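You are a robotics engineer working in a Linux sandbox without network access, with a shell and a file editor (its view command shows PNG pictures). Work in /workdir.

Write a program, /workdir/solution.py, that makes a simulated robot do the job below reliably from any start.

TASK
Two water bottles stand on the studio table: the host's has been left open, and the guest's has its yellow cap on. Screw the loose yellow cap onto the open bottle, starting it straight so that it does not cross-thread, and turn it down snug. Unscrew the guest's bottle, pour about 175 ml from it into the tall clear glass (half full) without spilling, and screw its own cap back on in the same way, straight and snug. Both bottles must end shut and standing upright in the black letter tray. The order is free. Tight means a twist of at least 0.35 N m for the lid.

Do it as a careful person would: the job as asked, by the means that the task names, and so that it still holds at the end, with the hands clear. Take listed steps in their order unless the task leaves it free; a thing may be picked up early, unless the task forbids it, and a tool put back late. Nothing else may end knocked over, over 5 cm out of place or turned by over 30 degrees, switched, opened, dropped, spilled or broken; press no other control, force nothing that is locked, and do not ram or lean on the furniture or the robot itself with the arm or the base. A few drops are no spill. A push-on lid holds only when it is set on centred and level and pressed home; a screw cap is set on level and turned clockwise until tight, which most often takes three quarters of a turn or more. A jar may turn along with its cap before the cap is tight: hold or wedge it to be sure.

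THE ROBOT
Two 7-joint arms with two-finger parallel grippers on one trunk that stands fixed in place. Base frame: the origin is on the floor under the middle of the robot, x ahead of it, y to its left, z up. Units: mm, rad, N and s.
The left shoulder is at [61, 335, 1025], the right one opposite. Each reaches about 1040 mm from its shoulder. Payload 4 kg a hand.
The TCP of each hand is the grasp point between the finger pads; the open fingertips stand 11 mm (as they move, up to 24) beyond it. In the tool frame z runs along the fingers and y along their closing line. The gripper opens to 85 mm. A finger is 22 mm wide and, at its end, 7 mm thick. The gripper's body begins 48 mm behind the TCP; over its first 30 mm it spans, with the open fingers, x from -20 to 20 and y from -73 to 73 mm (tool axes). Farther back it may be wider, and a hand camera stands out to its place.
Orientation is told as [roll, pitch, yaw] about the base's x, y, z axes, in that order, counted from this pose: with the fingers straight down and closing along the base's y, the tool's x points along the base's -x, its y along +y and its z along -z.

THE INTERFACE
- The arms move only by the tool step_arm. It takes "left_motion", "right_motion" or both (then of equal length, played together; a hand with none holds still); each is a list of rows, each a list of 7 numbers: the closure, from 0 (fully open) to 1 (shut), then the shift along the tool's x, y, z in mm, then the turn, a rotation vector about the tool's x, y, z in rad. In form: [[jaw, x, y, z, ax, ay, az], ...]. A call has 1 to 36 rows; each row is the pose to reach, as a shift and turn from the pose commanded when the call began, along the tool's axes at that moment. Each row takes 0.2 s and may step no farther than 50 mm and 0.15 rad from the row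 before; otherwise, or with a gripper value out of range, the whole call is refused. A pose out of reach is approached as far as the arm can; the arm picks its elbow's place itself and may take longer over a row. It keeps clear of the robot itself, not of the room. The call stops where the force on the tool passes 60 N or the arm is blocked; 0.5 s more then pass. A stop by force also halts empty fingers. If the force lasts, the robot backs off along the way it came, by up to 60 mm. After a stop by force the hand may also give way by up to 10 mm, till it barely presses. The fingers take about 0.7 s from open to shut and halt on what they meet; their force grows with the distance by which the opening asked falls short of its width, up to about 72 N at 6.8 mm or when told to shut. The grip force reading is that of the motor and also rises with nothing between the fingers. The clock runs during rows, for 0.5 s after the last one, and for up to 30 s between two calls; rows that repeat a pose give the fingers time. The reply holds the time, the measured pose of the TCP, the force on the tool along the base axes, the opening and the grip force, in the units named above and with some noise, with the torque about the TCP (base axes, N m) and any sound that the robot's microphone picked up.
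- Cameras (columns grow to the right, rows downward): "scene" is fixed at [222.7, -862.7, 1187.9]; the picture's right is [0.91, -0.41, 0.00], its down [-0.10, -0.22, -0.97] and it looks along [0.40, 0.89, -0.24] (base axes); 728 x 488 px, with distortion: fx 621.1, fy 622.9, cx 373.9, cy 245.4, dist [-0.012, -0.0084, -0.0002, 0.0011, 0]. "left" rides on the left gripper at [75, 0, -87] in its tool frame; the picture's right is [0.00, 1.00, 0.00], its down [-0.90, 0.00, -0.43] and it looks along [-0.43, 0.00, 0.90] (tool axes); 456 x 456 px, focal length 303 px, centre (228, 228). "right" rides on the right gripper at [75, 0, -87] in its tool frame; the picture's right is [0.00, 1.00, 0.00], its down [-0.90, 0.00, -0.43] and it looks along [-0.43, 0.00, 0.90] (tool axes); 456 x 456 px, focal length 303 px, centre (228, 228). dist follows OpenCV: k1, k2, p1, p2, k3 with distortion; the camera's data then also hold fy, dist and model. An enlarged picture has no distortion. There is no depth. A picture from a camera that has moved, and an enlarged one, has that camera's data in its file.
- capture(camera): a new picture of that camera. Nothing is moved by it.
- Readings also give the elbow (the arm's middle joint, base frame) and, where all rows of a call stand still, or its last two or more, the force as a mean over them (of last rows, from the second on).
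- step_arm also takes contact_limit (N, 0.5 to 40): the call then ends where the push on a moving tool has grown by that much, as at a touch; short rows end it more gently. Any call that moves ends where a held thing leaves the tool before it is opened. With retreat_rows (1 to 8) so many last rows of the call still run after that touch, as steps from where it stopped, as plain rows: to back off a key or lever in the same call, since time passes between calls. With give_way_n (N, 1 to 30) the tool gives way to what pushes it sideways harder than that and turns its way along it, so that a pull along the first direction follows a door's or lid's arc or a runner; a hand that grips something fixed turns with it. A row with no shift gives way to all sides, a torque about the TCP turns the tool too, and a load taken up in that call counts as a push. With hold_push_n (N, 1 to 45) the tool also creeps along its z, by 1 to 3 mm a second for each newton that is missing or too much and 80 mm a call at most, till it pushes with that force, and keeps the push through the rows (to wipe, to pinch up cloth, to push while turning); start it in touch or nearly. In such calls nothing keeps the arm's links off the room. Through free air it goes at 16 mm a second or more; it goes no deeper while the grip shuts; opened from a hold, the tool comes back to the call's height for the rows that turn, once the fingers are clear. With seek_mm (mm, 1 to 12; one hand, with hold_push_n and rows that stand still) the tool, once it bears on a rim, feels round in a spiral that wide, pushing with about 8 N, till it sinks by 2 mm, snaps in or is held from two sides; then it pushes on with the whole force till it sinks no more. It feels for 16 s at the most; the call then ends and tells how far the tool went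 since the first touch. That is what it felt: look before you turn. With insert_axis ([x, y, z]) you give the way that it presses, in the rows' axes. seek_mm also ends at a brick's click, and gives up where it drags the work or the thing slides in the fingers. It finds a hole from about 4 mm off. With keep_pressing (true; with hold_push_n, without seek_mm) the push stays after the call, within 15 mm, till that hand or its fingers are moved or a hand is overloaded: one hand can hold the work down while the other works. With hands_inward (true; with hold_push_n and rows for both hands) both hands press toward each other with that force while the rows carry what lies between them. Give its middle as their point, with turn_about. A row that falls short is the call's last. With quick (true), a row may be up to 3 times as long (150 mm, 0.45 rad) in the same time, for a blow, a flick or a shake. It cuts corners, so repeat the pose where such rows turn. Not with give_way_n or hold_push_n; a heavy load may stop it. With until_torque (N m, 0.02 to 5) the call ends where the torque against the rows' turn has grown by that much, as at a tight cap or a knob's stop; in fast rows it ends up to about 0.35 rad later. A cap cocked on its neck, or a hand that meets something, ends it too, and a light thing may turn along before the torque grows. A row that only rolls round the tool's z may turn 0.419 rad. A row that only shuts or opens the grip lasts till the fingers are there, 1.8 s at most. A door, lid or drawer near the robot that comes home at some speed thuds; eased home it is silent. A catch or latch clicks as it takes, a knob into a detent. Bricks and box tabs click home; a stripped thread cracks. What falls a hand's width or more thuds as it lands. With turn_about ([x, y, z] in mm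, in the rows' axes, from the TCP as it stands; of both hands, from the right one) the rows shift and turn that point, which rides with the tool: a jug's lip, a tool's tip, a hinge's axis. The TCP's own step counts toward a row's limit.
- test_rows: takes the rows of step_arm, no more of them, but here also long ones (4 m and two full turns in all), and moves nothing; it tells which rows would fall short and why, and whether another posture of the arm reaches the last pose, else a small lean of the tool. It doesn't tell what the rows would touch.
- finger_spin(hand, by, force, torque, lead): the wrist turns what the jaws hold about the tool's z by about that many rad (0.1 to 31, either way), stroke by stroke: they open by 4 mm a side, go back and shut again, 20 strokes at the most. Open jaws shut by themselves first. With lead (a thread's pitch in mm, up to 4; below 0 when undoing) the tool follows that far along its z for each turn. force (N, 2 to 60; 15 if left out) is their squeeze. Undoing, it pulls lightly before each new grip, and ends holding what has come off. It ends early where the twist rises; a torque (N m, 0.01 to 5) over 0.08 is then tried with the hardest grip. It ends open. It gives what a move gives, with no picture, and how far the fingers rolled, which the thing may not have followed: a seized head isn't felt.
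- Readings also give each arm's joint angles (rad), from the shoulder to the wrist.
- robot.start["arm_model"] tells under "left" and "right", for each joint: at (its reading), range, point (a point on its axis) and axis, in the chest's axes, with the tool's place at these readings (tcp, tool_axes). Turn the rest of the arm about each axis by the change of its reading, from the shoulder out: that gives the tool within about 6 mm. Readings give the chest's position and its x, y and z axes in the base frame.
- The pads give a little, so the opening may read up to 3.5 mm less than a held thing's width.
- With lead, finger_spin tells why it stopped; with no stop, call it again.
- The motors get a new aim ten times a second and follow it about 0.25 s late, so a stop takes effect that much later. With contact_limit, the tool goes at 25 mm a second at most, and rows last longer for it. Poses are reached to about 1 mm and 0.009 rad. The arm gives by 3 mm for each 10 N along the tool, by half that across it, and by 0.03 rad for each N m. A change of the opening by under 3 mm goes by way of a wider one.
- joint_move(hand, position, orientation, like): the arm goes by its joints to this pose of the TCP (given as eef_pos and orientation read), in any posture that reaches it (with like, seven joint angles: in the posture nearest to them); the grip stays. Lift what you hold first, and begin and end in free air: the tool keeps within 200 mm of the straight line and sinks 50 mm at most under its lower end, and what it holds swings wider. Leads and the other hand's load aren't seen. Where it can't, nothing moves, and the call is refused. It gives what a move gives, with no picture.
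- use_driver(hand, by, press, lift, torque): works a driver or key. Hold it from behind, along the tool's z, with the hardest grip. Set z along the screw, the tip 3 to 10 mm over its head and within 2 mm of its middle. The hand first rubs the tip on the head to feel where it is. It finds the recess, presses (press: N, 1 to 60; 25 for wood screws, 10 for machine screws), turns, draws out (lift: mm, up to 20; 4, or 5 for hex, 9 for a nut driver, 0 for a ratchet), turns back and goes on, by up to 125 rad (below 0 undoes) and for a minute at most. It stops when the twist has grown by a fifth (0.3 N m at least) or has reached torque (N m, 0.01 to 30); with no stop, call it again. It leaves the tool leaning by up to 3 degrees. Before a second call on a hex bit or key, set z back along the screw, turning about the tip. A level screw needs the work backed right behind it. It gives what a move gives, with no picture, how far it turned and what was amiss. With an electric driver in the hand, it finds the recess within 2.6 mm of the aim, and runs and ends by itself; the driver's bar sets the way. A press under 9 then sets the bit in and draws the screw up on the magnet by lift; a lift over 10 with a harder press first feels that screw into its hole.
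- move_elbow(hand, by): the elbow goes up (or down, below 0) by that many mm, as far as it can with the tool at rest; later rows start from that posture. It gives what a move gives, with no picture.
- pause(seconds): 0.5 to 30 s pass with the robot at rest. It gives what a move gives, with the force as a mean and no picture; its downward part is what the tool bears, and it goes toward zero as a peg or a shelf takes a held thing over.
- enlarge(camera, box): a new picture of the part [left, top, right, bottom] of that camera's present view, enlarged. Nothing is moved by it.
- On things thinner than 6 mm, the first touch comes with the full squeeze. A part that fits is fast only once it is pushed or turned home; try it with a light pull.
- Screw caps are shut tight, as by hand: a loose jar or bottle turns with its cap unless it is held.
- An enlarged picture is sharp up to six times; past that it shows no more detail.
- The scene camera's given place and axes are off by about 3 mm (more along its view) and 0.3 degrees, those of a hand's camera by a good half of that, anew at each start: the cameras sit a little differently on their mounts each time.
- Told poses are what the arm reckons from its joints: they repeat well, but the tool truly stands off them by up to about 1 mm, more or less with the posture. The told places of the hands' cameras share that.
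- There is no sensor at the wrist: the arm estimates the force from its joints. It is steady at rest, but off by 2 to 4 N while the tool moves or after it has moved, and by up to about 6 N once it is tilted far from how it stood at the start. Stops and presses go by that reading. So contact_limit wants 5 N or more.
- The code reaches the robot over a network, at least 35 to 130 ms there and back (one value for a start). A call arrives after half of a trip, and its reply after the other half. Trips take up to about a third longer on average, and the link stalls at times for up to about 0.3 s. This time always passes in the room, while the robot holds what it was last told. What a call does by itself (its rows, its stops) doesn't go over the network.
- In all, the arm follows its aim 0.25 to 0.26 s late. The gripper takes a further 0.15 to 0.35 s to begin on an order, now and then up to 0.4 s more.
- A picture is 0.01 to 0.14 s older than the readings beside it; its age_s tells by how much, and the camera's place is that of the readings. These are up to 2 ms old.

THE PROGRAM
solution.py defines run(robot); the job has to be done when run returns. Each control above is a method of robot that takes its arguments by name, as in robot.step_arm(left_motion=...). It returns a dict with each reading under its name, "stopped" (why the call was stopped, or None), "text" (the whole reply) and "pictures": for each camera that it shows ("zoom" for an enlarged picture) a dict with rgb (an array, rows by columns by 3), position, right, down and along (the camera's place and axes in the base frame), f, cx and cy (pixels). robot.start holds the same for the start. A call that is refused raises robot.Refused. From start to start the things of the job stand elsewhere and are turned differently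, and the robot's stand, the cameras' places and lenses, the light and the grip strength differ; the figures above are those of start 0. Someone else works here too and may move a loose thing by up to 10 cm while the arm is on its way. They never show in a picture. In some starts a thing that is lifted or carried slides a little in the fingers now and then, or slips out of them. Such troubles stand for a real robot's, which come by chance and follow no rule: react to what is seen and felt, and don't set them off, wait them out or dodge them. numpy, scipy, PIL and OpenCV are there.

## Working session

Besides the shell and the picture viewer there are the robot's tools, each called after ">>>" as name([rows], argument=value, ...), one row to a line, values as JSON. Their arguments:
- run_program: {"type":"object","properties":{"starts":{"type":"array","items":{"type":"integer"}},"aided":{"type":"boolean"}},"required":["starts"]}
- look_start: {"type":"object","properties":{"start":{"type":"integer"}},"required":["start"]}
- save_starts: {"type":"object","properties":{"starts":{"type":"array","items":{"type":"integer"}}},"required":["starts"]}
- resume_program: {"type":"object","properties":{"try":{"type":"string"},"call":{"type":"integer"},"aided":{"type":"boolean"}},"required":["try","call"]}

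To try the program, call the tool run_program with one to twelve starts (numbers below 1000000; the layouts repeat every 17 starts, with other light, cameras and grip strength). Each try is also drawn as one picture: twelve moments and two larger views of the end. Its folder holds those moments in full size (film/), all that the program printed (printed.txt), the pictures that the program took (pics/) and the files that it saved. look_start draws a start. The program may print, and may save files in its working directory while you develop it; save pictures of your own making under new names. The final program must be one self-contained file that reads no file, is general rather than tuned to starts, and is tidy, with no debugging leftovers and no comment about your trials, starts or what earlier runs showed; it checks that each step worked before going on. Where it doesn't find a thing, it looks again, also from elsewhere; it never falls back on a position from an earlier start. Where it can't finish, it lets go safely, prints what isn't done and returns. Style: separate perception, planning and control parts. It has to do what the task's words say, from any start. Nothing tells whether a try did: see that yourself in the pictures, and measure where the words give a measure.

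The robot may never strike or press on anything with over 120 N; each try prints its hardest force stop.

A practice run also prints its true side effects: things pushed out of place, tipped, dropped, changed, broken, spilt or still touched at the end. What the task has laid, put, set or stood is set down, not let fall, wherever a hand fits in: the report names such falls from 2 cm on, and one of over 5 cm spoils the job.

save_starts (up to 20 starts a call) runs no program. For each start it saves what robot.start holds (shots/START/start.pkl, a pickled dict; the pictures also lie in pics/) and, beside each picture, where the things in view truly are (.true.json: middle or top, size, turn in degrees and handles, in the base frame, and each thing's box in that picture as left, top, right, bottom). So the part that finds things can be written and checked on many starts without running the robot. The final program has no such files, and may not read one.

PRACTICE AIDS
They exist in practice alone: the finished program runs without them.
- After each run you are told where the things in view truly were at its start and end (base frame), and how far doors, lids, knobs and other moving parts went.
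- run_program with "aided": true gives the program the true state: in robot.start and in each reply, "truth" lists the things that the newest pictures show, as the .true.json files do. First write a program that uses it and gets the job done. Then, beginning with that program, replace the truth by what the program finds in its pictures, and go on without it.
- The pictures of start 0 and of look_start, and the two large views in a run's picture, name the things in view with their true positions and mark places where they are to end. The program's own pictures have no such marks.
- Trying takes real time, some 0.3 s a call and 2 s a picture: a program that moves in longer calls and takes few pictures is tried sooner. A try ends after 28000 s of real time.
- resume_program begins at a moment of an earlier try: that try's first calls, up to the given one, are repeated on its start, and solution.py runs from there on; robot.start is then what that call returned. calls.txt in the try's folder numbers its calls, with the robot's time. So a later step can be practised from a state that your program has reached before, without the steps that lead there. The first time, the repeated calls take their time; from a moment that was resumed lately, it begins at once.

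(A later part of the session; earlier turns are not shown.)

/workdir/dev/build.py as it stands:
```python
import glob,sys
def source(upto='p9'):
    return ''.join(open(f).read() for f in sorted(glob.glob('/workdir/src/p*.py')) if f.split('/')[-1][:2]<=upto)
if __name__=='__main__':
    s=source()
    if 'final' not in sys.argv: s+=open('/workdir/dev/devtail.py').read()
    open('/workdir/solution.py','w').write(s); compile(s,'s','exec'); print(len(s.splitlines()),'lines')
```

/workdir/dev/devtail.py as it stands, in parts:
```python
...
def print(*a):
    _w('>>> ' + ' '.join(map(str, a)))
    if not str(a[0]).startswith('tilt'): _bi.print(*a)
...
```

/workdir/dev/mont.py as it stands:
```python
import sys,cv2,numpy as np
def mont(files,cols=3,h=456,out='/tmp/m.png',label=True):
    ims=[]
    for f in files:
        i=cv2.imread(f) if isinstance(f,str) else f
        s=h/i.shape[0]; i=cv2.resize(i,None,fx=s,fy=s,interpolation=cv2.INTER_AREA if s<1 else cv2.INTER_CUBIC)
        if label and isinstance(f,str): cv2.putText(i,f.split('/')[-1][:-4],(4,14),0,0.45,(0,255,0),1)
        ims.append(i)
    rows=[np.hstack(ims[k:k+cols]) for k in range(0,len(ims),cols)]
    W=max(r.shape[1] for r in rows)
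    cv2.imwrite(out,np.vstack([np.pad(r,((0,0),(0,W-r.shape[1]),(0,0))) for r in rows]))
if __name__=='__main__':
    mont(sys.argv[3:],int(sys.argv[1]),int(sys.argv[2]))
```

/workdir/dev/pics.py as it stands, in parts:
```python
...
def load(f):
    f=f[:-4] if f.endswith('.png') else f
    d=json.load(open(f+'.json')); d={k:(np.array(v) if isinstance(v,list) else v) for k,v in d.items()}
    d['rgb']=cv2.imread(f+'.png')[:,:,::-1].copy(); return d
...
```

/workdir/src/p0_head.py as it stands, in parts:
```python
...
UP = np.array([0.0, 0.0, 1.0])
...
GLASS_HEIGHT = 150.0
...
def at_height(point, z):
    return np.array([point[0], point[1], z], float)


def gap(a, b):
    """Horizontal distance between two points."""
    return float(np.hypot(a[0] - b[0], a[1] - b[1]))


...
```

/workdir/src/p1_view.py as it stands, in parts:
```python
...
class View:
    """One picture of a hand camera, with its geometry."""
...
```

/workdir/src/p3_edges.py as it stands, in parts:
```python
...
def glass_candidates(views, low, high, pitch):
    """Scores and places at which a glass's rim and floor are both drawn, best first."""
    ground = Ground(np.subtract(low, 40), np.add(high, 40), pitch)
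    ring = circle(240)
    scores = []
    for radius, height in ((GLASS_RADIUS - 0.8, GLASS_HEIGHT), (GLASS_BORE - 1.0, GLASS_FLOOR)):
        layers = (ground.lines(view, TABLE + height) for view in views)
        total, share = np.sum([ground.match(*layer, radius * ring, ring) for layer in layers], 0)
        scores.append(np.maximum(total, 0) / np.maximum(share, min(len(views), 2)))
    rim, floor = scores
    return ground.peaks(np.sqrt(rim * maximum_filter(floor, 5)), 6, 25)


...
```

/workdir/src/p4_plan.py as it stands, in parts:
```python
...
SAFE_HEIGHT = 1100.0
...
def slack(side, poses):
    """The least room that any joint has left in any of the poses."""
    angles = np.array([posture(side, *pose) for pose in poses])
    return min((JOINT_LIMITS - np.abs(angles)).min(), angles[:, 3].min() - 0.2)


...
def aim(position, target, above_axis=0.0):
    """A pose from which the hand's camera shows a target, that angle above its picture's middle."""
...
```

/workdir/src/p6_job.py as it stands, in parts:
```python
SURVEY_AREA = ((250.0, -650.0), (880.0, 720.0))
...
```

>>> run_program(starts=[2001,2002,2003,2004,2005,2006,2007,2008,2009,2010,2011,2012])

```text
start 2001: the program ran to its end; ended at 503 s after 262 calls; force stops 0; side effects: none; picture: runs/022_start2001/film.png
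truly, at the start (base frame, mm): water bottle middle [605.0, -293.0, 856.0], turned -30.0 degrees; letter tray middle [520.0, 0.0, 782.0], turned 0.0 degrees; water bottle middle [487.0, 261.0, 856.0], turned -134.0 degrees; tall glass middle [517.0, 515.0, 825.0], turned -51.0 degrees; lid middle [487.0, 261.0, 960.0], turned -134.0 degrees; lid middle [450.0, -270.0, 756.0], turned -90.0 degrees; host boom swivel middle [714.0, -187.0, 847.0], turned to -0.0 degrees (shut 0.0, open 40.0); guest boom swivel middle [704.0, 171.0, 847.0], turned to -0.0 degrees (shut 0.0, open 40.0)
truly, at the end (base frame, mm): water bottle middle [568.0, -95.0, 860.0], turned -6.0 degrees; letter tray middle [520.0, 0.0, 782.0], turned 0.0 degrees; water bottle middle [496.0, 52.0, 860.0], turned -127.0 degrees; tall glass middle [517.0, 515.0, 825.0], turned -51.0 degrees
truly, parts that move: host boom swivel turns from 0 (shut) to 40 (open) degrees: -0 at the start, -0 to -0 on the way, -0 at the end; guest boom swivel turns from 0 (shut) to 40 (open) degrees: -0 at the start, -0 to -0 on the way, -0 at the end; dial turns from 0 (shut) to 355 (open) degrees: 0 at the start, 0 to 0 on the way, 0 at the end; host boom arm turns from 0 (shut) to 45 (open) degrees: -0 at the start, -0 to -0 on the way, -0 at the end; guest fader slides from 0 (shut) to 60 (open) mm: 60 at the start, 60 to 60 on the way, 60 at the end; guest mute button slides from 0 (shut) to 2 (open) mm: -0 at the start, -0 to -0 on the way, -0 at the end; guest gain knob turns from 0 (shut) to 270 (open) degrees: 135 at the start, 135 to 135 on the way, 135 at the end
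The host's cap has slid by 2.0 mm.
The host's bottle is shut: 273 degrees, 0.60 N m.
The glass holds about 171 ml, judged by its water line.
The guest's cap has slid by 1.0 mm.
The guest's bottle is shut: 257 degrees, 0.59 N m.
The job is done.

start 2002: the program ran to its end; ended at 536 s after 300 calls; force stops 0; side effects: none; picture: runs/022_start2002/film.png
truly, at the start (base frame, mm): water bottle middle [533.0, -377.0, 856.0], turned 102.0 degrees; letter tray middle [520.0, -100.0, 782.0], turned 0.0 degrees; water bottle middle [612.0, 142.0, 856.0], turned 81.0 degrees; tall glass middle [474.0, 277.0, 825.0], turned 75.0 degrees; lid middle [612.0, 142.0, 960.0], turned 81.0 degrees; guest boom swivel middle [704.0, 71.0, 847.0], turned to -0.0 degrees (shut 0.0, open 40.0); lid middle [450.0, -370.0, 756.0], turned -90.0 degrees
truly, at the end (base frame, mm): water bottle middle [568.0, -200.0, 860.0], turned 112.0 degrees; letter tray middle [520.0, -101.0, 782.0], turned 0.0 degrees; water bottle middle [521.0, -52.0, 860.0], turned 78.0 degrees; tall glass middle [474.0, 277.0, 825.0], turned 75.0 degrees; lid middle [568.0, -200.0, 964.0], turned 174.0 degrees
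truly, parts that move: guest boom swivel turns from 0 (shut) to 40 (open) degrees: -0 at the start, -0 to -0 on the way, -0 at the end; dial turns from 0 (shut) to 355 (open) degrees: 0 at the start, 0 to 0 on the way, 0 at the end; host boom swivel turns from 0 (shut) to 40 (open) degrees: -0 at the start, -0 to -0 on the way, -0 at the end; host boom arm turns from 0 (shut) to 45 (open) degrees: -0 at the start, -0 to -0 on the way, -0 at the end; guest fader slides from 0 (shut) to 60 (open) mm: 60 at the start, 60 to 60 on the way, 60 at the end; guest mute button slides from 0 (shut) to 2 (open) mm: -0 at the start, -0 to -0 on the way, -0 at the end; guest gain knob turns from 0 (shut) to 270 (open) degrees: 135 at the start, 135 to 135 on the way, 135 at the end; guest boom arm turns from 0 (shut) to 45 (open) degrees: -0 at the start, -0 to -0 on the way, -0 at the end
The host's cap has slid by 2.3 mm.
The host's bottle is shut: 271 degrees, 0.67 N m.
The glass holds about 173 ml, judged by its water line.
The guest's cap has slid by 13.9 mm.
Trouble: the right hand did not get through: out of reach.
The guest's cap has slid by 13.7 mm.
The guest's cap has slid by 1.1 mm.
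The guest's bottle is shut: 266 degrees, 0.61 N m.
The job is done.

start 2003: the program ran to its end; ended at 531 s after 286 calls; force stops 0; side effects: none; picture: runs/022_start2003/film.png
truly, at the start (base frame, mm): water bottle middle [597.0, -369.0, 856.0], turned -9.0 degrees; letter tray middle [498.0, -112.0, 782.0], turned 13.0 degrees; water bottle middle [506.0, 152.0, 856.0], turned -91.0 degrees; tall glass middle [459.0, 442.0, 825.0], turned 129.0 degrees; lid middle [506.0, 152.0, 960.0], turned -91.0 degrees; lid middle [450.0, -370.0, 756.0], turned -90.0 degrees; host boom swivel middle [714.0, -287.0, 847.0], turned to -0.0 degrees (shut 0.0, open 40.0)
truly, at the end (base frame, mm): water bottle middle [573.0, -201.0, 860.0], turned -1.0 degrees; letter tray middle [498.0, -112.0, 782.0], turned 13.0 degrees; water bottle middle [461.0, -67.0, 860.0], turned -95.0 degrees; tall glass middle [459.0, 442.0, 825.0], turned 129.0 degrees; lid middle [573.0, -201.0, 964.0], turned -117.0 degrees; lid middle [461.0, -67.0, 964.0], turned -54.0 degrees
truly, parts that move: host boom swivel turns from 0 (shut) to 40 (open) degrees: -0 at the start, -0 to -0 on the way, -0 at the end; dial turns from 0 (shut) to 355 (open) degrees: 0 at the start, 0 to 0 on the way, 0 at the end; host boom arm turns from 0 (shut) to 45 (open) degrees: -0 at the start, -0 to -0 on the way, -0 at the end; guest boom swivel turns from 0 (shut) to 40 (open) degrees: -0 at the start, -0 to -0 on the way, -0 at the end; guest fader slides from 0 (shut) to 60 (open) mm: 60 at the start, 60 to 60 on the way, 60 at the end; guest gain knob turns from 0 (shut) to 270 (open) degrees: 135 at the start, 135 to 135 on the way, 135 at the end; host gain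 knob turns from 0 (shut) to 270 (open) degrees: 135 at the start, 135 to 135 on the way, 135 at the end
The host's bottle has slid by 35.0 mm.
Trouble: the host's bottle is sliding out of the left hand.
Trouble: the host's bottle slipped out of the left hand.
The host's bottle is shut: 271 degrees, 0.71 N m.
The guest's bottle has slid by 7.0 mm.
The glass holds about 174 ml, judged by its water line.
The guest's bottle is shut: 261 degrees, 0.55 N m.
The job is done.

start 2004: the program ran to its end; ended at 496 s after 257 calls; force stops 0; side effects: none; picture: runs/022_start2004/film.png
truly, at the start (base frame, mm): water bottle middle [637.0, -324.0, 856.0], turned -5.0 degrees; letter tray middle [570.0, -50.0, 782.0], turned 0.0 degrees; water bottle middle [562.0, 214.0, 856.0], turned -103.0 degrees; tall glass middle [573.0, 421.0, 825.0], turned -126.0 degrees; lid middle [562.0, 214.0, 960.0], turned -103.0 degrees; lid middle [500.0, -320.0, 756.0], turned -90.0 degrees
truly, at the end (base frame, mm): water bottle middle [620.0, -150.0, 860.0], turned 4.0 degrees; letter tray middle [570.0, -50.0, 782.0], turned 0.0 degrees; water bottle middle [545.0, -2.0, 860.0], turned -105.0 degrees; tall glass middle [573.0, 421.0, 825.0], turned -126.0 degrees
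truly, parts that move: dial turns from 0 (shut) to 355 (open) degrees: 0 at the start, 0 to 0 on the way, 0 at the end; host boom swivel turns from 0 (shut) to 40 (open) degrees: -0 at the start, -0 to -0 on the way, -0 at the end; guest boom swivel turns from 0 (shut) to 40 (open) degrees: -0 at the start, -0 to -0 on the way, -0 at the end; guest fader slides from 0 (shut) to 60 (open) mm: 60 at the start, 60 to 60 on the way, 60 at the end; host boom arm turns from 0 (shut) to 45 (open) degrees: -0 at the start, -0 to -0 on the way, -0 at the end; guest gain knob turns from 0 (shut) to 270 (open) degrees: 135 at the start, 135 to 135 on the way, 135 at the end; guest mute button slides from 0 (shut) to 2 (open) mm: -0 at the start, -0 to -0 on the way, -0 at the end
The host's bottle is shut: 271 degrees, 0.57 N m.
The glass holds about 179 ml, judged by its water line.
The guest's cap has slid by 0.9 mm.
The guest's bottle is shut: 273 degrees, 0.69 N m.
The job is done.

start 2005: the program ran to its end; ended at 336 s after 139 calls; force stops 0; side effects: none; picture: runs/022_start2005/film.png
truly, at the start (base frame, mm): water bottle middle [468.0, -305.0, 856.0], turned 91.0 degrees; letter tray middle [470.0, 0.0, 782.0], turned 0.0 degrees; water bottle middle [534.0, 218.0, 856.0], turned -2.0 degrees; tall glass middle [390.0, 465.0, 825.0], turned 97.0 degrees; lid middle [534.0, 218.0, 960.0], turned -2.0 degrees; host boom swivel middle [664.0, -187.0, 847.0], turned to -0.0 degrees (shut 0.0, open 40.0); lid middle [400.0, -270.0, 756.0], turned -90.0 degrees
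truly, at the end (base frame, mm): water bottle middle [468.0, -305.0, 856.0], turned 91.0 degrees; letter tray middle [470.0, 0.0, 782.0], turned 0.0 degrees; water bottle middle [534.0, 218.0, 856.0], turned -2.0 degrees; tall glass middle [390.0, 465.0, 825.0], turned 97.0 degrees; host boom swivel middle [664.0, -187.0, 847.0], turned to -0.0 degrees (shut 0.0, open 40.0); host boom arm middle [916.0, -205.0, 939.0], turned to -0.0 degrees (shut 0.0, open 45.0); index card middle [680.0, 0.0, 750.0], its own corners [[639.0, 61.0, 750.0], [645.0, -65.0, 750.0], [721.0, -61.0, 750.0], [715.0, 65.0, 750.0]], 100% lying open; binder clip middle [660.0, -290.0, 758.0], turned -70.0 degrees; lid middle [534.0, 218.0, 960.0], turned -2.0 degrees; guest boom swivel middle [654.0, 171.0, 847.0], turned to -0.0 degrees (shut 0.0, open 40.0); pen middle [730.0, -360.0, 755.0], turned -86.0 degrees
truly, parts that move: host boom swivel turns from 0 (shut) to 40 (open) degrees: -0 at the start, -0 to -0 on the way, -0 at the end; guest boom swivel turns from 0 (shut) to 40 (open) degrees: -0 at the start, -0 to -0 on the way, -0 at the end; guest boom arm turns from 0 (shut) to 45 (open) degrees: -0 at the start, -0 to -0 on the way, -0 at the end; host boom arm turns from 0 (shut) to 45 (open) degrees: -0 at the start, -0 to -0 on the way, -0 at the end
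Trouble: the left hand did not get through: out of reach.
Trouble: the left hand did not get through: out of reach.
Trouble: the left hand did not get through: out of reach.
Trouble: the left hand did not get through: out of reach.
Trouble: the left hand did not get through: out of reach.
Trouble: the left hand did not get through: out of reach.
Trouble: the left hand did not get through: out of reach.
Trouble: the left hand did not get through: out of reach.
Trouble: the left hand did not get through: out of reach.
Trouble: the left hand did not get through: out of reach.
Not done: the glass is not poured; the host's bottle has not been shut snug; the host's bottle is not in the tray; the guest's bottle is not in the tray; the bottles could not be checked.

start 2006: the program ran to its end; ended at 485 s after 256 calls; force stops 0; side effects: none; picture: runs/022_start2006/film.png
truly, at the start (base frame, mm): water bottle middle [648.0, -359.0, 856.0], turned 138.0 degrees; letter tray middle [570.0, -50.0, 782.0], turned 0.0 degrees; water bottle middle [537.0, 204.0, 856.0], turned -65.0 degrees; tall glass middle [626.0, 311.0, 825.0], turned 60.0 degrees; lid middle [537.0, 204.0, 960.0], turned -65.0 degrees
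truly, at the end (base frame, mm): water bottle middle [619.0, -147.0, 860.0], turned 153.0 degrees; letter tray middle [570.0, -50.0, 782.0], turned 0.0 degrees; water bottle middle [551.0, 0.0, 860.0], turned -60.0 degrees; tall glass middle [626.0, 311.0, 825.0], turned 60.0 degrees
truly, parts that move: guest boom swivel turns from 0 (shut) to 40 (open) degrees: -0 at the start, -0 to -0 on the way, -0 at the end; dial turns from 0 (shut) to 355 (open) degrees: 0 at the start, 0 to 0 on the way, 0 at the end; host boom swivel turns from 0 (shut) to 40 (open) degrees: -0 at the start, -0 to -0 on the way, -0 at the end; host boom arm turns from 0 (shut) to 45 (open) degrees: -0 at the start, -0 to -0 on the way, -0 at the end; guest gain knob turns from 0 (shut) to 270 (open) degrees: 135 at the start, 135 to 135 on the way, 135 at the end
The host's bottle is shut: 273 degrees, 0.63 N m.
The glass holds about 174 ml, judged by its water line.
The guest's cap has slid by 1.0 mm.
The guest's bottle is shut: 269 degrees, 0.66 N m.
The job is done.

start 2007: the program ran to its end; ended at 501 s after 286 calls; force stops 0; side effects: none; picture: runs/022_start2007/film.png
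truly, at the start (base frame, mm): water bottle middle [633.0, -353.0, 856.0], turned 131.0 degrees; letter tray middle [570.0, -50.0, 782.0], turned 0.0 degrees; water bottle middle [510.0, 241.0, 856.0], turned 0.0 degrees; tall glass middle [585.0, 425.0, 825.0], turned 38.0 degrees; lid middle [510.0, 241.0, 960.0], turned 0.0 degrees
truly, at the end (base frame, mm): water bottle middle [621.0, -153.0, 860.0], turned 141.0 degrees; letter tray middle [570.0, -50.0, 782.0], turned 0.0 degrees; water bottle middle [543.0, 1.0, 860.0], turned 0.0 degrees; tall glass middle [585.0, 425.0, 825.0], turned 38.0 degrees
truly, parts that move: dial turns from 0 (shut) to 355 (open) degrees: 0 at the start, 0 to 0 on the way, 0 at the end; host boom swivel turns from 0 (shut) to 40 (open) degrees: -0 at the start, -0 to -0 on the way, -0 at the end; host boom arm turns from 0 (shut) to 45 (open) degrees: -0 at the start, -0 to -0 on the way, -0 at the end; guest gain knob turns from 0 (shut) to 270 (open) degrees: 135 at the start, 135 to 135 on the way, 135 at the end; host gain knob turns from 0 (shut) to 270 (open) degrees: 135 at the start, 135 to 135 on the way, 135 at the end; guest boom swivel turns from 0 (shut) to 40 (open) degrees: -0 at the start, -0 to -0 on the way, -0 at the end
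The host's bottle is shut: 271 degrees, 0.71 N m.
The glass holds about 178 ml, judged by its water line.
The guest's cap has slid by 0.7 mm.
The guest's bottle is shut: 256 degrees, 0.45 N m.
The job is done.

start 2008: the program ran to its end; ended at 485 s after 266 calls; force stops 0; side effects: none; picture: runs/022_start2008/film.png
truly, at the start (base frame, mm): water bottle middle [580.0, -311.0, 856.0], turned 90.0 degrees; letter tray middle [520.0, 0.0, 782.0], turned 0.0 degrees; water bottle middle [630.0, 230.0, 856.0], turned -129.0 degrees; tall glass middle [626.0, 401.0, 825.0], turned 6.0 degrees; lid middle [630.0, 230.0, 960.0], turned -129.0 degrees; guest boom swivel middle [704.0, 171.0, 847.0], turned to -0.0 degrees (shut 0.0, open 40.0)
truly, at the end (base frame, mm): water bottle middle [572.0, -96.0, 860.0], turned 75.0 degrees; letter tray middle [520.0, 0.0, 782.0], turned 0.0 degrees; water bottle middle [503.0, 51.0, 860.0], turned -125.0 degrees; tall glass middle [626.0, 401.0, 825.0], turned 6.0 degrees
truly, parts that move: guest boom swivel turns from 0 (shut) to 40 (open) degrees: -0 at the start, -0 to -0 on the way, -0 at the end; dial turns from 0 (shut) to 355 (open) degrees: 0 at the start, 0 to 0 on the way, 0 at the end; host boom swivel turns from 0 (shut) to 40 (open) degrees: -0 at the start, -0 to -0 on the way, -0 at the end; guest fader slides from 0 (shut) to 60 (open) mm: 60 at the start, 60 to 60 on the way, 60 at the end; guest mute button slides from 0 (shut) to 2 (open) mm: -0 at the start, -0 to -0 on the way, -0 at the end; guest gain knob turns from 0 (shut) to 270 (open) degrees: 135 at the start, 135 to 135 on the way, 135 at the end; host boom arm turns from 0 (shut) to 45 (open) degrees: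 -0 at the start, -0 to -0 on the way, -0 at the end; guest boom arm turns from 0 (shut) to 45 (open) degrees: -0 at the start, -0 to -0 on the way, -0 at the end
The host's bottle is shut: 274 degrees, 0.58 N m.
The glass holds about 175 ml, judged by its water line.
The guest's cap has slid by 1.2 mm.
The guest's cap has slid by 0.9 mm.
The guest's bottle is shut: 263 degrees, 0.56 N m.
The job is done.

start 2009: the program ran to its end; ended at 461 s after 254 calls; force stops 0; side effects: none; picture: runs/022_start2009/film.png
truly, at the start (base frame, mm): water bottle middle [584.0, -368.0, 856.0], turned 15.0 degrees; letter tray middle [570.0, -50.0, 782.0], turned 0.0 degrees; water bottle middle [657.0, 201.0, 856.0], turned 175.0 degrees; tall glass middle [452.0, 237.0, 825.0], turned -3.0 degrees; lid middle [657.0, 201.0, 960.0], turned 175.0 degrees; lid middle [500.0, -320.0, 756.0], turned -90.0 degrees; guest boom swivel middle [754.0, 121.0, 847.0], turned to -0.0 degrees (shut 0.0, open 40.0); host boom swivel middle [764.0, -237.0, 847.0], turned to -0.0 degrees (shut 0.0, open 40.0)
truly, at the end (base frame, mm): water bottle middle [617.0, -143.0, 860.0], turned 33.0 degrees; letter tray middle [570.0, -50.0, 782.0], turned 0.0 degrees; water bottle middle [571.0, 2.0, 860.0], turned 175.0 degrees; tall glass middle [452.0, 237.0, 825.0], turned -3.0 degrees
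truly, parts that move: guest boom swivel turns from 0 (shut) to 40 (open) degrees: -0 at the start, -0 to -0 on the way, -0 at the end; host boom swivel turns from 0 (shut) to 40 (open) degrees: -0 at the start, -0 to -0 on the way, -0 at the end; guest fader slides from 0 (shut) to 60 (open) mm: 60 at the start, 60 to 60 on the way, 60 at the end; guest mute button slides from 0 (shut) to 2 (open) mm: -0 at the start, -0 to -0 on the way, -0 at the end; guest gain knob turns from 0 (shut) to 270 (open) degrees: 135 at the start, 135 to 135 on the way, 135 at the end; host fader slides from 0 (shut) to 60 (open) mm: 60 at the start, 60 to 60 on the way, 60 at the end; host boom arm turns from 0 (shut) to 45 (open) degrees: -0 at the start, -0 to -0 on the way, -0 at the end; guest boom arm turns from 0 (shut) to 45 (open) degrees: -0 at the start, -0 to -0 on the way, -0 at the end
The host's bottle is shut: 271 degrees, 0.84 N m.
The glass holds about 178 ml, judged by its water line.
The guest's bottle is shut: 268 degrees, 0.56 N m.
The job is done.

start 2010: the program ran to its end; ended at 482 s after 268 calls; force stops 0; side effects: none; picture: runs/022_start2010/film.png
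truly, at the start (base frame, mm): water bottle middle [603.0, -262.0, 856.0], turned 63.0 degrees; letter tray middle [570.0, 0.0, 782.0], turned 0.0 degrees; water bottle middle [536.0, 241.0, 856.0], turned 132.0 degrees; tall glass middle [678.0, 453.0, 825.0], turned 158.0 degrees; lid middle [536.0, 241.0, 960.0], turned 132.0 degrees; lid middle [500.0, -270.0, 756.0], turned -90.0 degrees; guest boom swivel middle [754.0, 171.0, 847.0], turned to -0.0 degrees (shut 0.0, open 40.0); host boom swivel middle [764.0, -187.0, 847.0], turned to -0.0 degrees (shut 0.0, open 40.0)
truly, at the end (base frame, mm): water bottle middle [593.0, -101.0, 860.0], turned 80.0 degrees; letter tray middle [570.0, 0.0, 782.0], turned 0.0 degrees; water bottle middle [515.0, 48.0, 860.0], turned 125.0 degrees; tall glass middle [678.0, 453.0, 825.0], turned 158.0 degrees
truly, parts that move: guest boom swivel turns from 0 (shut) to 40 (open) degrees: -0 at the start, -0 to -0 on the way, -0 at the end; host boom swivel turns from 0 (shut) to 40 (open) degrees: -0 at the start, -0 to -0 on the way, -0 at the end; dial turns from 0 (shut) to 355 (open) degrees: 0 at the start, 0 to 0 on the way, 0 at the end; guest fader slides from 0 (shut) to 60 (open) mm: 60 at the start, 60 to 60 on the way, 60 at the end; guest mute button slides from 0 (shut) to 2 (open) mm: -0 at the start, -0 to -0 on the way, -0 at the end; host boom arm turns from 0 (shut) to 45 (open) degrees: -0 at the start, -0 to -0 on the way, -0 at the end; guest gain knob turns from 0 (shut) to 270 (open) degrees: 135 at the start, 135 to 135 on the way, 135 at the end
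The host's cap has slid by 0.8 mm.
The host's bottle is shut: 273 degrees, 0.65 N m.
The glass holds about 179 ml, judged by its water line.
The guest's bottle is shut: 259 degrees, 0.56 N m.
The job is done.

start 2011: the program ran to its end; ended at 493 s after 290 calls; force stops 0; side effects: none; picture: runs/022_start2011/film.png
truly, at the start (base frame, mm): water bottle middle [499.0, -348.0, 856.0], turned 89.0 degrees; letter tray middle [470.0, -50.0, 782.0], turned 0.0 degrees; water bottle middle [431.0, 191.0, 856.0], turned -111.0 degrees; tall glass middle [491.0, 319.0, 825.0], turned -110.0 degrees; lid middle [431.0, 191.0, 960.0], turned -111.0 degrees
truly, at the end (base frame, mm): water bottle middle [522.0, -150.0, 860.0], turned 111.0 degrees; letter tray middle [470.0, -50.0, 782.0], turned 0.0 degrees; water bottle middle [445.0, -4.0, 860.0], turned -112.0 degrees; tall glass middle [491.0, 319.0, 825.0], turned -110.0 degrees; lid middle [522.0, -150.0, 964.0], turned 159.0 degrees
truly, parts that move: guest boom swivel turns from 0 (shut) to 40 (open) degrees: -0 at the start, -0 to -0 on the way, -0 at the end; dial turns from 0 (shut) to 355 (open) degrees: 0 at the start, 0 to 0 on the way, 0 at the end; host boom swivel turns from 0 (shut) to 40 (open) degrees: -0 at the start, -0 to -0 on the way, -0 at the end; guest fader slides from 0 (shut) to 60 (open) mm: 60 at the start, 60 to 60 on the way, 60 at the end; guest mute button slides from 0 (shut) to 2 (open) mm: -0 at the start, -0 to -0 on the way, -0 at the end; guest gain knob turns from 0 (shut) to 270 (open) degrees: 135 at the start, 135 to 135 on the way, 135 at the end; host boom arm turns from 0 (shut) to 45 (open) degrees: -0 at the start, -0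 to -0 on the way, -0 at the end
The host's bottle is shut: 271 degrees, 0.48 N m.
The glass holds about 189 ml, judged by its water line.
The guest's cap has slid by 1.0 mm.
The guest's bottle is shut: 260 degrees, 0.54 N m.
The job is done.

start 2012: the program ran to its end; ended at 492 s after 266 calls; force stops 0; side effects: none; picture: runs/022_start2012/film.png
truly, at the start (base frame, mm): water bottle middle [591.0, -337.0, 856.0], turned -105.0 degrees; letter tray middle [520.0, -50.0, 782.0], turned 0.0 degrees; water bottle middle [637.0, 196.0, 856.0], turned -14.0 degrees; tall glass middle [476.0, 216.0, 825.0], turned 24.0 degrees; lid middle [637.0, 196.0, 960.0], turned -14.0 degrees; guest boom swivel middle [704.0, 121.0, 847.0], turned to -0.0 degrees (shut 0.0, open 40.0)
truly, at the end (base frame, mm): water bottle middle [566.0, -145.0, 860.0], turned -90.0 degrees; letter tray middle [520.0, -50.0, 782.0], turned 0.0 degrees; water bottle middle [469.0, -48.0, 860.0], turned -12.0 degrees; tall glass middle [476.0, 216.0, 825.0], turned 24.0 degrees; lid middle [566.0, -145.0, 964.0], turned 166.0 degrees; lid middle [469.0, -48.0, 964.0], turned 21.0 degrees
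truly, parts that move: guest boom swivel turns from 0 (shut) to 40 (open) degrees: -0 at the start, -0 to -0 on the way, -0 at the end; host boom swivel turns from 0 (shut) to 40 (open) degrees: -0 at the start, -0 to -0 on the way, -0 at the end; guest mute button slides from 0 (shut) to 2 (open) mm: -0 at the start, -0 to -0 on the way, -0 at the end; guest gain knob turns from 0 (shut) to 270 (open) degrees: 135 at the start, 135 to 135 on the way, 135 at the end; host boom arm turns from 0 (shut) to 45 (open) degrees: -0 at the start, -0 to -0 on the way, -0 at the end; guest boom arm turns from 0 (shut) to 45 (open) degrees: -0 at the start, -0 to -0 on the way, -0 at the end; dial turns from 0 (shut) to 355 (open) degrees: 0 at the start, 0 to 0 on the way, 0 at the end
The host's bottle is shut: 271 degrees, 0.68 N m.
The glass holds about 175 ml, judged by its water line.
The guest's bottle is shut: 261 degrees, 0.55 N m.
The job is done.
```

```bash
cd /workdir/runs/022_start2005; head -42 calls.txt | tr '\n' ';'; echo; python3 - <<'E'
import glob,json
for f in sorted(glob.glob('pics/*.json'))[:26]:
    d=json.load(open(f)); print(f, d['position'], d['along'])
E
```

```text
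1 0.1 s capture;2 0.1 s capture;3 10.5 s joint_move;4 10.5 s capture;5 11.6 s pause;6 11.7 s enlarge;7 11.9 s enlarge;8 12.2 s enlarge;9 12.6 s enlarge;10 23.1 s joint_move;11 23.2 s capture;12 24.3 s pause;13 24.4 s enlarge;14 27.3 s step_arm;15 27.4 s capture;16 30.1 s step_arm;17 30.2 s capture;18 40.6 s joint_move;19 43.9 s joint_move;20 47.5 s step_arm;21 52.6 s joint_move;22 52.7 s capture;23 60.0 s joint_move;24 60.1 s capture;25 62.8 s step_arm;26 62.9 s capture;27 65.7 s step_arm;28 65.8 s capture;29 72.8 s joint_move;30 76.2 s joint_move;31 79.4 s step_arm;32 84.6 s joint_move;33 84.6 s capture;34 92.0 s joint_move;35 92.0 s capture;36 94.8 s step_arm;37 94.9 s capture;38 97.7 s step_arm;39 97.7 s capture;40 104.8 s joint_move;41 108.2 s joint_move;42 111.6 s step_arm;
pics/000_left.json [279.2, 126.3, 1277.8] [0.4288, 0.0039, -0.9034]
pics/000_right.json [353.6, -167.0, 1238.4] [0.4282, 0.0018, -0.9037]
pics/000_scene.json [765.4, -738.6, 1164.4] [-0.5281, 0.8184, -0.2268]
pics/001_left.json [279.3, 126.2, 1277.8] [0.4291, 0.0036, -0.9033]
pics/002_right.json [353.6, -166.8, 1238.4] [0.4282, 0.0025, -0.9037]
pics/005_left.json [380.9, 127.5, 1304.1] [0.1645, -0.0253, -0.9861]
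pics/007_zoom.json [380.9, 127.3, 1304.1] [0.1645, -0.0253, -0.9861]
pics/008_zoom.json [380.9, 127.3, 1304.1] [0.1645, -0.0253, -0.9861]
pics/009_zoom.json [380.9, 127.3, 1304.1] [0.1645, -0.0253, -0.9861]
pics/010_zoom.json [380.9, 127.3, 1304.1] [0.1645, -0.0254, -0.9861]
pics/013_right.json [381.6, -128.3, 1305.0] [0.1591, 0.0276, -0.9869]
pics/015_zoom.json [381.6, -128.3, 1304.9] [0.1589, 0.0274, -0.987]
pics/017_left.json [382.7, 420.6, 1303.8] [0.1578, -0.0008, -0.9875]
pics/020_right.json [381.2, -421.8, 1304.3] [0.1715, 0.0038, -0.9851]
pics/030_left.json [381.4, 127.6, 1304.2] [0.1589, -0.0288, -0.9869]
pics/033_right.json [381.6, -128.7, 1304.6] [0.1597, 0.03, -0.9867]
pics/035_left.json [381.1, 419.7, 1305.2] [0.167, 0.0047, -0.986]
pics/038_right.json [380.1, -421.2, 1305.0] [0.1676, 0.0035, -0.9858]
pics/048_left.json [381.8, 128.3, 1304.2] [0.1572, -0.0308, -0.9871]
pics/051_right.json [381.8, -129.5, 1304.3] [0.1584, 0.0322, -0.9869]
pics/053_left.json [380.6, 421.1, 1303.0] [0.1605, -0.0047, -0.987]
pics/056_right.json [381.0, -420.7, 1305.6] [0.1681, -0.0021, -0.9858]
pics/065_left.json [381.6, 128.2, 1304.5] [0.1577, -0.0324, -0.9869]
pics/068_right.json [381.8, -128.5, 1304.5] [0.1595, 0.0251, -0.9869]
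pics/070_left.json [381.8, 419.9, 1304.1] [0.1601, -0.0014, -0.9871]
pics/072_right.json [380.2, -422.9, 1302.4] [0.1676, 0.0141, -0.9857]
```

View /workdir/runs/022_start2005/film.png

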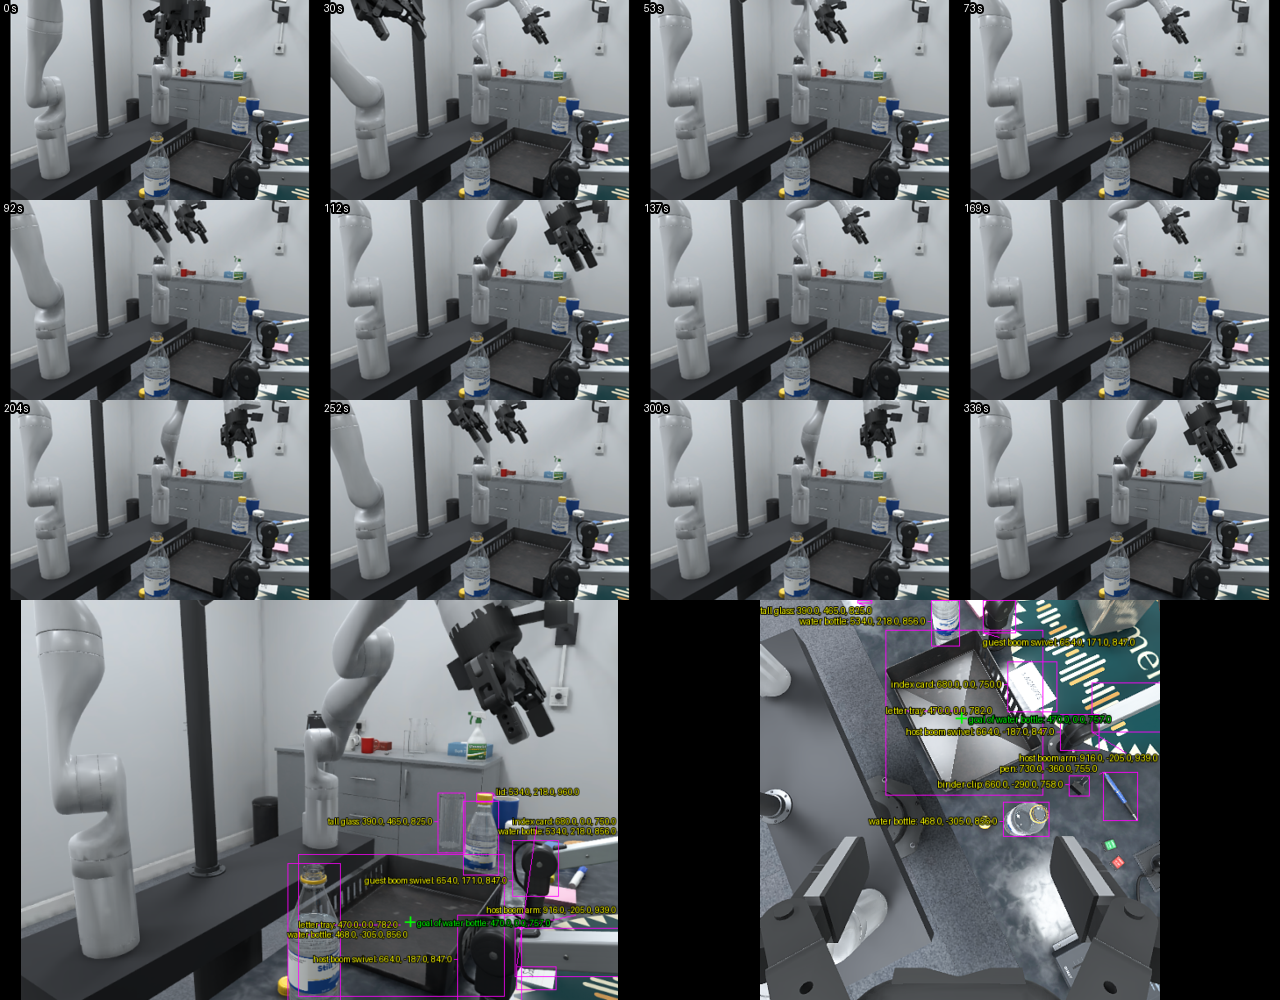

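```bash
cd /workdir/dev; cat > t_g5.py <<'E'
import build,pics,glob,sys,json
exec(build.source('p6'))
from verify_truth import truth
for run in sys.argv[1:]:
    s=int(run.split('start')[1])
    fs=[f for f in sorted(glob.glob(f'/workdir/runs/{run}/pics/*.png'),key=lambda f:int(f.split('/')[-1].split('_')[0])) if 'zoom' not in f and not f.split('/')[-1].startswith('000')][2:6]
    views=[View(pics.load(f)) for f in fs]
    g=truth(s%17)
    c=glass_candidates(views,*SURVEY_AREA,1.5)
    print(run, g[:2], ' '.join(f"{'*' if gap(p,g)<15 else ''}{sc:.2f}({p[0]:.0f},{p[1]:.0f})" for sc,p in c[:5]))
E
cat > verify_truth.py <<'E'
import glob,json,numpy as np
def truth(layout):
    for f in glob.glob(f'/workdir/shots/{layout}/pics/*.true.json'):
        d=json.load(open(f))
        for t in (d if isinstance(d,list) else d.get('things',d)):
            if t['name']=='tall glass': return np.array(t['centre'])
E
python3 t_g5.py $(cd ../runs; ls -d 02[0-2]_*); python3 mont.py 2 600 ../runs/022_start2005/pics/005_left.png ../runs/022_start2005/pics/017_left.png
```

```text
020_start1003 [626. 311.] 0.42(644,-357) 0.33(536,200) *0.27(627,306) 0.25(786,-134) 0.23(792,214)
020_start1004 [585. 425.] 0.40(627,-350) *0.36(586,428) 0.34(508,237) 0.26(784,-132) 0.23(669,-146)
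020_start1005 [626. 401.] *0.44(622,402) 0.34(580,-312) 0.31(626,231) 0.25(742,-87) 0.25(738,50)
020_start1006 [452. 237.] *0.40(456,238) 0.38(582,-364) 0.33(654,202) 0.27(790,-134) 0.21(770,117)
020_start1007 [678. 453.] 0.36(532,238) 0.35(598,-260) *0.29(678,453) 0.24(784,-92) 0.23(788,219)
020_start1008 [491. 319.] 0.39(430,194) 0.36(496,-344) *0.33(490,320) 0.21(718,-190) 0.21(699,176)
020_start1009 [476. 216.] *0.39(476,216) 0.35(591,-336) 0.26(741,-134) 0.24(632,196) 0.23(428,26)
020_start1010 [507. 399.] 0.40(632,-304) 0.33(652,285) *0.29(504,396) 0.25(782,-96) 0.24(777,48)
020_start1011 [593. 439.] 0.38(568,-360) *0.35(594,441) 0.30(606,237) 0.26(741,-136) 0.23(740,138)
020_start1012 [563. 483.] *0.38(560,483) 0.30(594,-328) 0.29(564,274) 0.24(774,52) 0.24(783,-105)
020_start1013 [572. 373.] *0.41(570,370) 0.29(513,212) 0.28(544,-303) 0.24(735,-135) 0.22(423,-38)
020_start1014 [546. 535.] *0.37(543,534) 0.29(622,-312) 0.29(508,249) 0.26(784,-105) 0.24(776,56)
021_start1015 [517. 515.] 0.42(600,-296) *0.40(519,512) 0.31(486,258) 0.25(742,-90) 0.22(736,45)
021_start1016 [474. 277.] 0.40(531,-375) *0.35(474,274) 0.25(640,366) 0.25(734,-148) 0.24(741,-12)
021_start1017 [459. 442.] 0.37(591,-369) *0.36(462,441) 0.32(504,152) 0.24(646,369) 0.23(734,-148)
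021_start1018 [573. 421.] 0.42(628,-321) *0.40(572,423) 0.37(556,213) 0.26(783,-132) 0.21(766,244)
021_start1019 [390. 465.] 0.37(466,-306) 0.34(531,219) *0.31(390,468) 0.23(717,-152) 0.22(705,128)
021_start1020 [626. 311.] 0.40(640,-354) 0.32(534,202) *0.31(626,310) 0.25(784,-130) 0.24(790,218)
022_start2001 [517. 515.] 0.40(602,-288) *0.39(518,513) 0.31(484,261) 0.26(736,51) 0.26(740,-80)
022_start2002 [474. 277.] 0.40(530,-372) *0.36(472,280) 0.26(740,-9) 0.25(606,141) 0.24(642,369)
022_start2003 [459. 442.] 0.41(591,-366) 0.35(502,153) *0.32(458,444) 0.24(648,376) 0.24(734,-146)
022_start2004 [573. 421.] *0.44(570,418) 0.43(634,-322) 0.33(560,213) 0.27(788,-132) 0.23(790,218)
022_start2005 [390. 465.] 0.37(470,-304) 0.31(530,222) 0.23(798,-248) 0.22(597,318) 0.22(690,-84)
022_start2006 [626. 311.] 0.40(639,-354) *0.33(622,312) 0.31(531,202) 0.27(784,-132) 0.22(786,218)
022_start2007 [585. 425.] *0.41(585,426) 0.38(628,-352) 0.31(507,243) 0.24(786,-136) 0.21(770,248)
022_start2008 [626. 401.] *0.47(624,400) 0.35(582,-314) 0.29(626,231) 0.26(746,-88) 0.24(759,126)
022_start2009 [452. 237.] *0.39(452,238) 0.37(579,-363) 0.28(651,204) 0.28(786,-130) 0.21(765,120)
022_start2010 [678. 453.] *0.32(675,450) 0.32(598,-260) 0.29(530,236) 0.24(782,-99) 0.22(759,-32)
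022_start2011 [491. 319.] 0.42(498,-348) 0.39(429,192) *0.33(489,320) 0.24(790,-296) 0.23(660,216)
022_start2012 [476. 216.] *0.42(476,216) 0.40(585,-334) 0.29(633,195) 0.23(736,-138) 0.22(418,45)
```

View /tmp/m.png

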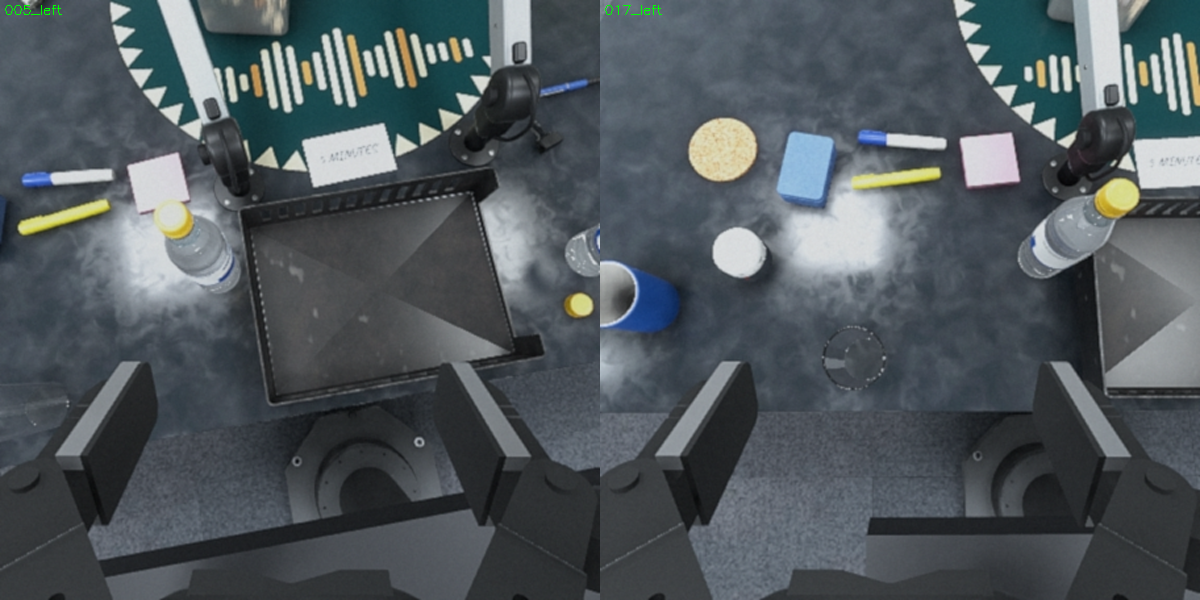

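```bash
cd /workdir/dev; cat > t_g6.py <<'E'
import build,pics,glob,sys,json
exec(build.source('p6').replace("maximum_filter(floor, 5)), 6, 25)","maximum_filter(floor, 5)), 40, 25)"))
from verify_truth import truth
def look_pose(place):
    return aim(at_height(place - [70, 0, 0], SAFE_HEIGHT + 20), place + GLASS_HEIGHT * UP)
for run in sys.argv[1:]:
    s=int(run.split('start')[1])
    fs=[f for f in sorted(glob.glob(f'/workdir/runs/{run}/pics/*.png'),key=lambda f:int(f.split('/')[-1].split('_')[0])) if 'zoom' not in f and not f.split('/')[-1].startswith('000')][2:6]
    views=[View(pics.load(f)) for f in fs]
    g=truth(s%17)
    for vs,name in ((views,'all'),(views[:1],'v0'),(views[2:3],'v2')):
        c=glass_candidates(vs,*SURVEY_AREA,1.5)
        c=[(sc,p) for sc,p in c if slack('left',[look_pose(p)])>0.05]
        print(run, name, ' '.join(f"{'*' if gap(p,g)<15 else ''}{sc:.2f}({p[0]:.0f},{p[1]:.0f})" for sc,p in c[:12]))
for y in (-300,-150,0,150,300,450,600,720):
    print(y,[x for x in range(250,900,50) if slack('left',[look_pose(np.array([x,y,750.]))])>0.05])
E
python3 t_g6.py 022_start2005 021_start1019 020_start1003
```

```text
022_start2005 all 0.31(530,222) 0.22(597,318) 0.22(690,-84) 0.22(704,132) 0.21(687,57) 0.20(702,226) 0.20(790,248) *0.20(390,468) 0.19(662,298) 0.19(308,150) 0.19(718,-148) 0.19(602,382)
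022_start2005 v0 0.41(794,246) 0.37(525,218) 0.33(801,142) 0.30(698,117) 0.29(699,-104) 0.28(642,-122) 0.28(664,219) 0.27(640,-164) 0.27(292,390) 0.26(699,-132) 0.26(699,-162) 0.25(693,-26)
022_start2005 v2 0.55(528,225) 0.38(597,134) 0.32(560,183) 0.32(666,296) 0.30(249,663) 0.28(597,326) 0.27(620,621) 0.27(632,192) 0.27(366,645) 0.27(554,646) *0.26(390,468) 0.25(482,186)
021_start1019 all 0.34(531,219) *0.31(390,468) 0.23(717,-152) 0.22(705,128) 0.22(694,-94) 0.21(708,224) 0.20(798,244) 0.19(600,322) 0.19(687,52) 0.18(812,150) 0.18(696,282) 0.18(606,384)
021_start1019 v0 0.42(801,246) 0.36(528,216) 0.30(807,142) 0.30(696,-88) 0.29(648,-170) 0.29(646,-126) 0.29(702,116) 0.28(278,400) 0.28(249,82) 0.28(669,219) 0.28(578,243) 0.27(710,225)
021_start1019 v2 0.54(530,224) *0.47(390,468) 0.38(598,129) 0.33(561,177) 0.31(694,280) 0.31(669,292) 0.29(638,186) 0.28(622,622) 0.27(368,650) 0.27(600,322) 0.26(730,180) 0.26(238,672)
020_start1003 all 0.33(536,200) *0.27(627,306) 0.23(792,214) 0.21(669,-146) 0.21(578,-242) 0.21(760,-56) 0.20(252,-81) 0.19(768,243) 0.19(765,-12) 0.19(786,48) 0.18(682,280) 0.18(255,-189)
020_start1003 v0 *0.41(628,306) 0.32(532,198) 0.27(760,-14) 0.27(496,87) 0.26(772,164) 0.26(668,-141) 0.26(254,82) 0.25(771,-86) 0.24(692,146) 0.24(578,-240) 0.24(669,76) 0.23(702,-82)
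020_start1003 v2 0.51(534,213) 0.31(681,280) *0.30(627,306) 0.29(672,120) 0.29(770,243) 0.29(738,118) 0.26(270,646) 0.26(562,538) 0.26(381,632) 0.25(776,213) 0.25(382,204) 0.24(586,116)
-300 [250, 300, 350, 400]
-150 [250, 300, 350, 400, 450, 500, 550, 600, 650, 700]
0 [250, 300, 350, 400, 450, 500, 550, 600, 650, 700, 750, 800, 850]
150 [250, 300, 350, 400, 450, 500, 550, 600, 650, 700, 750, 800, 850]
300 [300, 350, 400, 450, 500, 550, 600, 650, 700, 750, 800, 850]
450 [250, 300, 350, 400, 450, 500, 550, 600, 650, 700, 750, 800, 850]
600 [250, 300, 350, 400, 450, 500, 550, 600, 650, 700, 750, 800, 850]
720 [250, 300, 350, 400, 450, 500, 550, 600, 650, 700, 750, 800]
```

```bash
cd /workdir/runs/022_start2002; sed -n 225,268p calls.txt | tr '\n' ';'; echo; python3 - <<'E'
import glob,json
fs=sorted(glob.glob('pics/*.json'),key=lambda f:int(f.split('/')[-1].split('_')[0]))
for f in fs[-20:]:
    d=json.load(open(f)); print(f, d['position'], d['along'], d['f'])
E
```

```text
225 401.1 s pause;226 401.2 s enlarge;227 405.4 s joint_move;228 413.6 s joint_move;229 415.0 s step_arm;230 416.2 s step_arm;231 417.2 s pause;232 417.3 s enlarge;233 417.5 s enlarge;234 418.9 s step_arm;235 418.9 s enlarge;236 420.2 s step_arm;237 422.8 s step_arm;238 424.8 s step_arm;239 429.8 s joint_move;240 431.0 s step_arm;241 432.2 s step_arm;242 434.6 s step_arm;243 434.6 s capture;244 442.5 s joint_move;245 443.6 s pause;246 443.6 s enlarge;247 449.6 s joint_move;248 450.7 s pause;249 450.8 s enlarge;250 453.1 s step_arm;251 454.1 s pause;252 454.2 s enlarge;253 458.2 s step_arm;254 459.7 s step_arm;255 460.8 s pause;256 460.8 s enlarge;257 466.1 s joint_move;258 467.5 s step_arm;259 468.6 s step_arm;260 469.7 s pause;261 469.8 s enlarge;262 470.0 s enlarge;263 471.3 s step_arm;264 471.4 s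 enlarge;265 472.4 s step_arm;266 476.3 s step_arm;267 477.6 s step_arm;268 478.7 s pause;
pics/246_zoom.json [387.6, 348.5, 1130.7] [-0.0075, -0.7959, -0.6054] 434.6
pics/247_right.json [335.1, -284.1, 1403.8] [0.0596, 0.0643, -0.9961] 303.0
pics/252_zoom.json [455.1, -27.5, 985.8] [0.7443, -0.2669, -0.6122] 434.6
pics/257_zoom.json [453.4, -26.9, 959.4] [0.7523, -0.2675, -0.6021] 429.2
pics/261_zoom.json [455.5, -26.7, 960.5] [0.7485, -0.2694, -0.606] 426.5
pics/269_zoom.json [448.4, -51.5, 1138.6] [0.4301, 0.006, -0.9028] 1439.4
pics/270_zoom.json [448.4, -51.5, 1138.6] [0.4301, 0.0061, -0.9027] 933.7
pics/272_zoom.json [447.9, -51.5, 1094.4] [0.4343, 0.005, -0.9007] 933.7
pics/280_right.json [334.2, -283.7, 1403.4] [0.0638, 0.0605, -0.9962] 303.0
pics/284_zoom.json [406.7, 279.1, 1234.4] [0.2056, -0.0021, -0.9786] 1001.4
pics/287_zoom.json [384.9, -1.5, 1191.6] [0.7445, -0.2748, -0.6085] 1818.2
pics/290_zoom.json [386.6, -1.0, 984.3] [0.7464, -0.272, -0.6074] 959.6
pics/294_zoom.json [457.1, -27.5, 960.5] [0.7469, -0.2719, -0.6069] 426.5
pics/300_zoom.json [455.5, -51.9, 1126.4] [0.4302, 0.0032, -0.9027] 1354.8
pics/301_zoom.json [455.5, -51.9, 1126.3] [0.4302, 0.0032, -0.9027] 832.5
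pics/303_zoom.json [447.8, -51.6, 1094.5] [0.4303, 0.0032, -0.9027] 933.7
pics/330_zoom.json [521.4, -125.9, 1139.7] [0.0037, 0.4328, -0.9015] 1410.1
pics/337_right.json [335.2, -283.8, 1403.2] [0.0605, 0.0627, -0.9962] 303.0
pics/339_zoom.json [335.2, -283.8, 1403.2] [0.0606, 0.0627, -0.9962] 1818.2
pics/340_zoom.json [335.2, -283.8, 1403.2] [0.0605, 0.0627, -0.9962] 1818.2
```

```bash
cd /workdir/dev; P=../runs/022_start2002/pics; python3 mont.py 4 330 $P/270_zoom.png $P/272_zoom.png $P/301_zoom.png $P/303_zoom.png; sed -n 1,3p ../runs/022_start2002/calls.txt; ls $P | tr '\n' ' ' | sed 's/.json//g; s/[0-9a-z_]*.png//g' | tail -c 700
```

```text
1 0.1 s capture
2 0.1 s capture
3 10.3 s joint_move
  023_right  027_zoom  030_right  034_zoom  037_zoom  042_zoom  044_zoom  047_right  049_zoom  055_zoom  060_zoom  066_zoom  067_zoom  071_zoom  072_zoom  080_zoom  083_zoom  088_zoom  090_zoom  098_zoom  099_zoom  101_zoom  129_zoom  136_right  140_zoom  144_zoom  147_zoom  152_zoom  154_zoom  157_right  160_zoom  168_zoom  172_zoom  175_zoom  180_zoom  186_zoom  198_zoom  201_zoom  205_zoom  209_zoom  213_zoom  215_zoom  219_zoom  222_zoom  228_zoom  229_zoom  233_zoom  234_zoom  239_zoom  246_zoom  247_right  252_zoom  257_zoom  261_zoom  269_zoom  270_zoom  272_zoom  280_right  284_zoom  287_zoom  290_zoom  294_zoom  300_zoom  301_zoom  303_zoom  330_zoom  337_right  339_zoom  340_zoom  
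```

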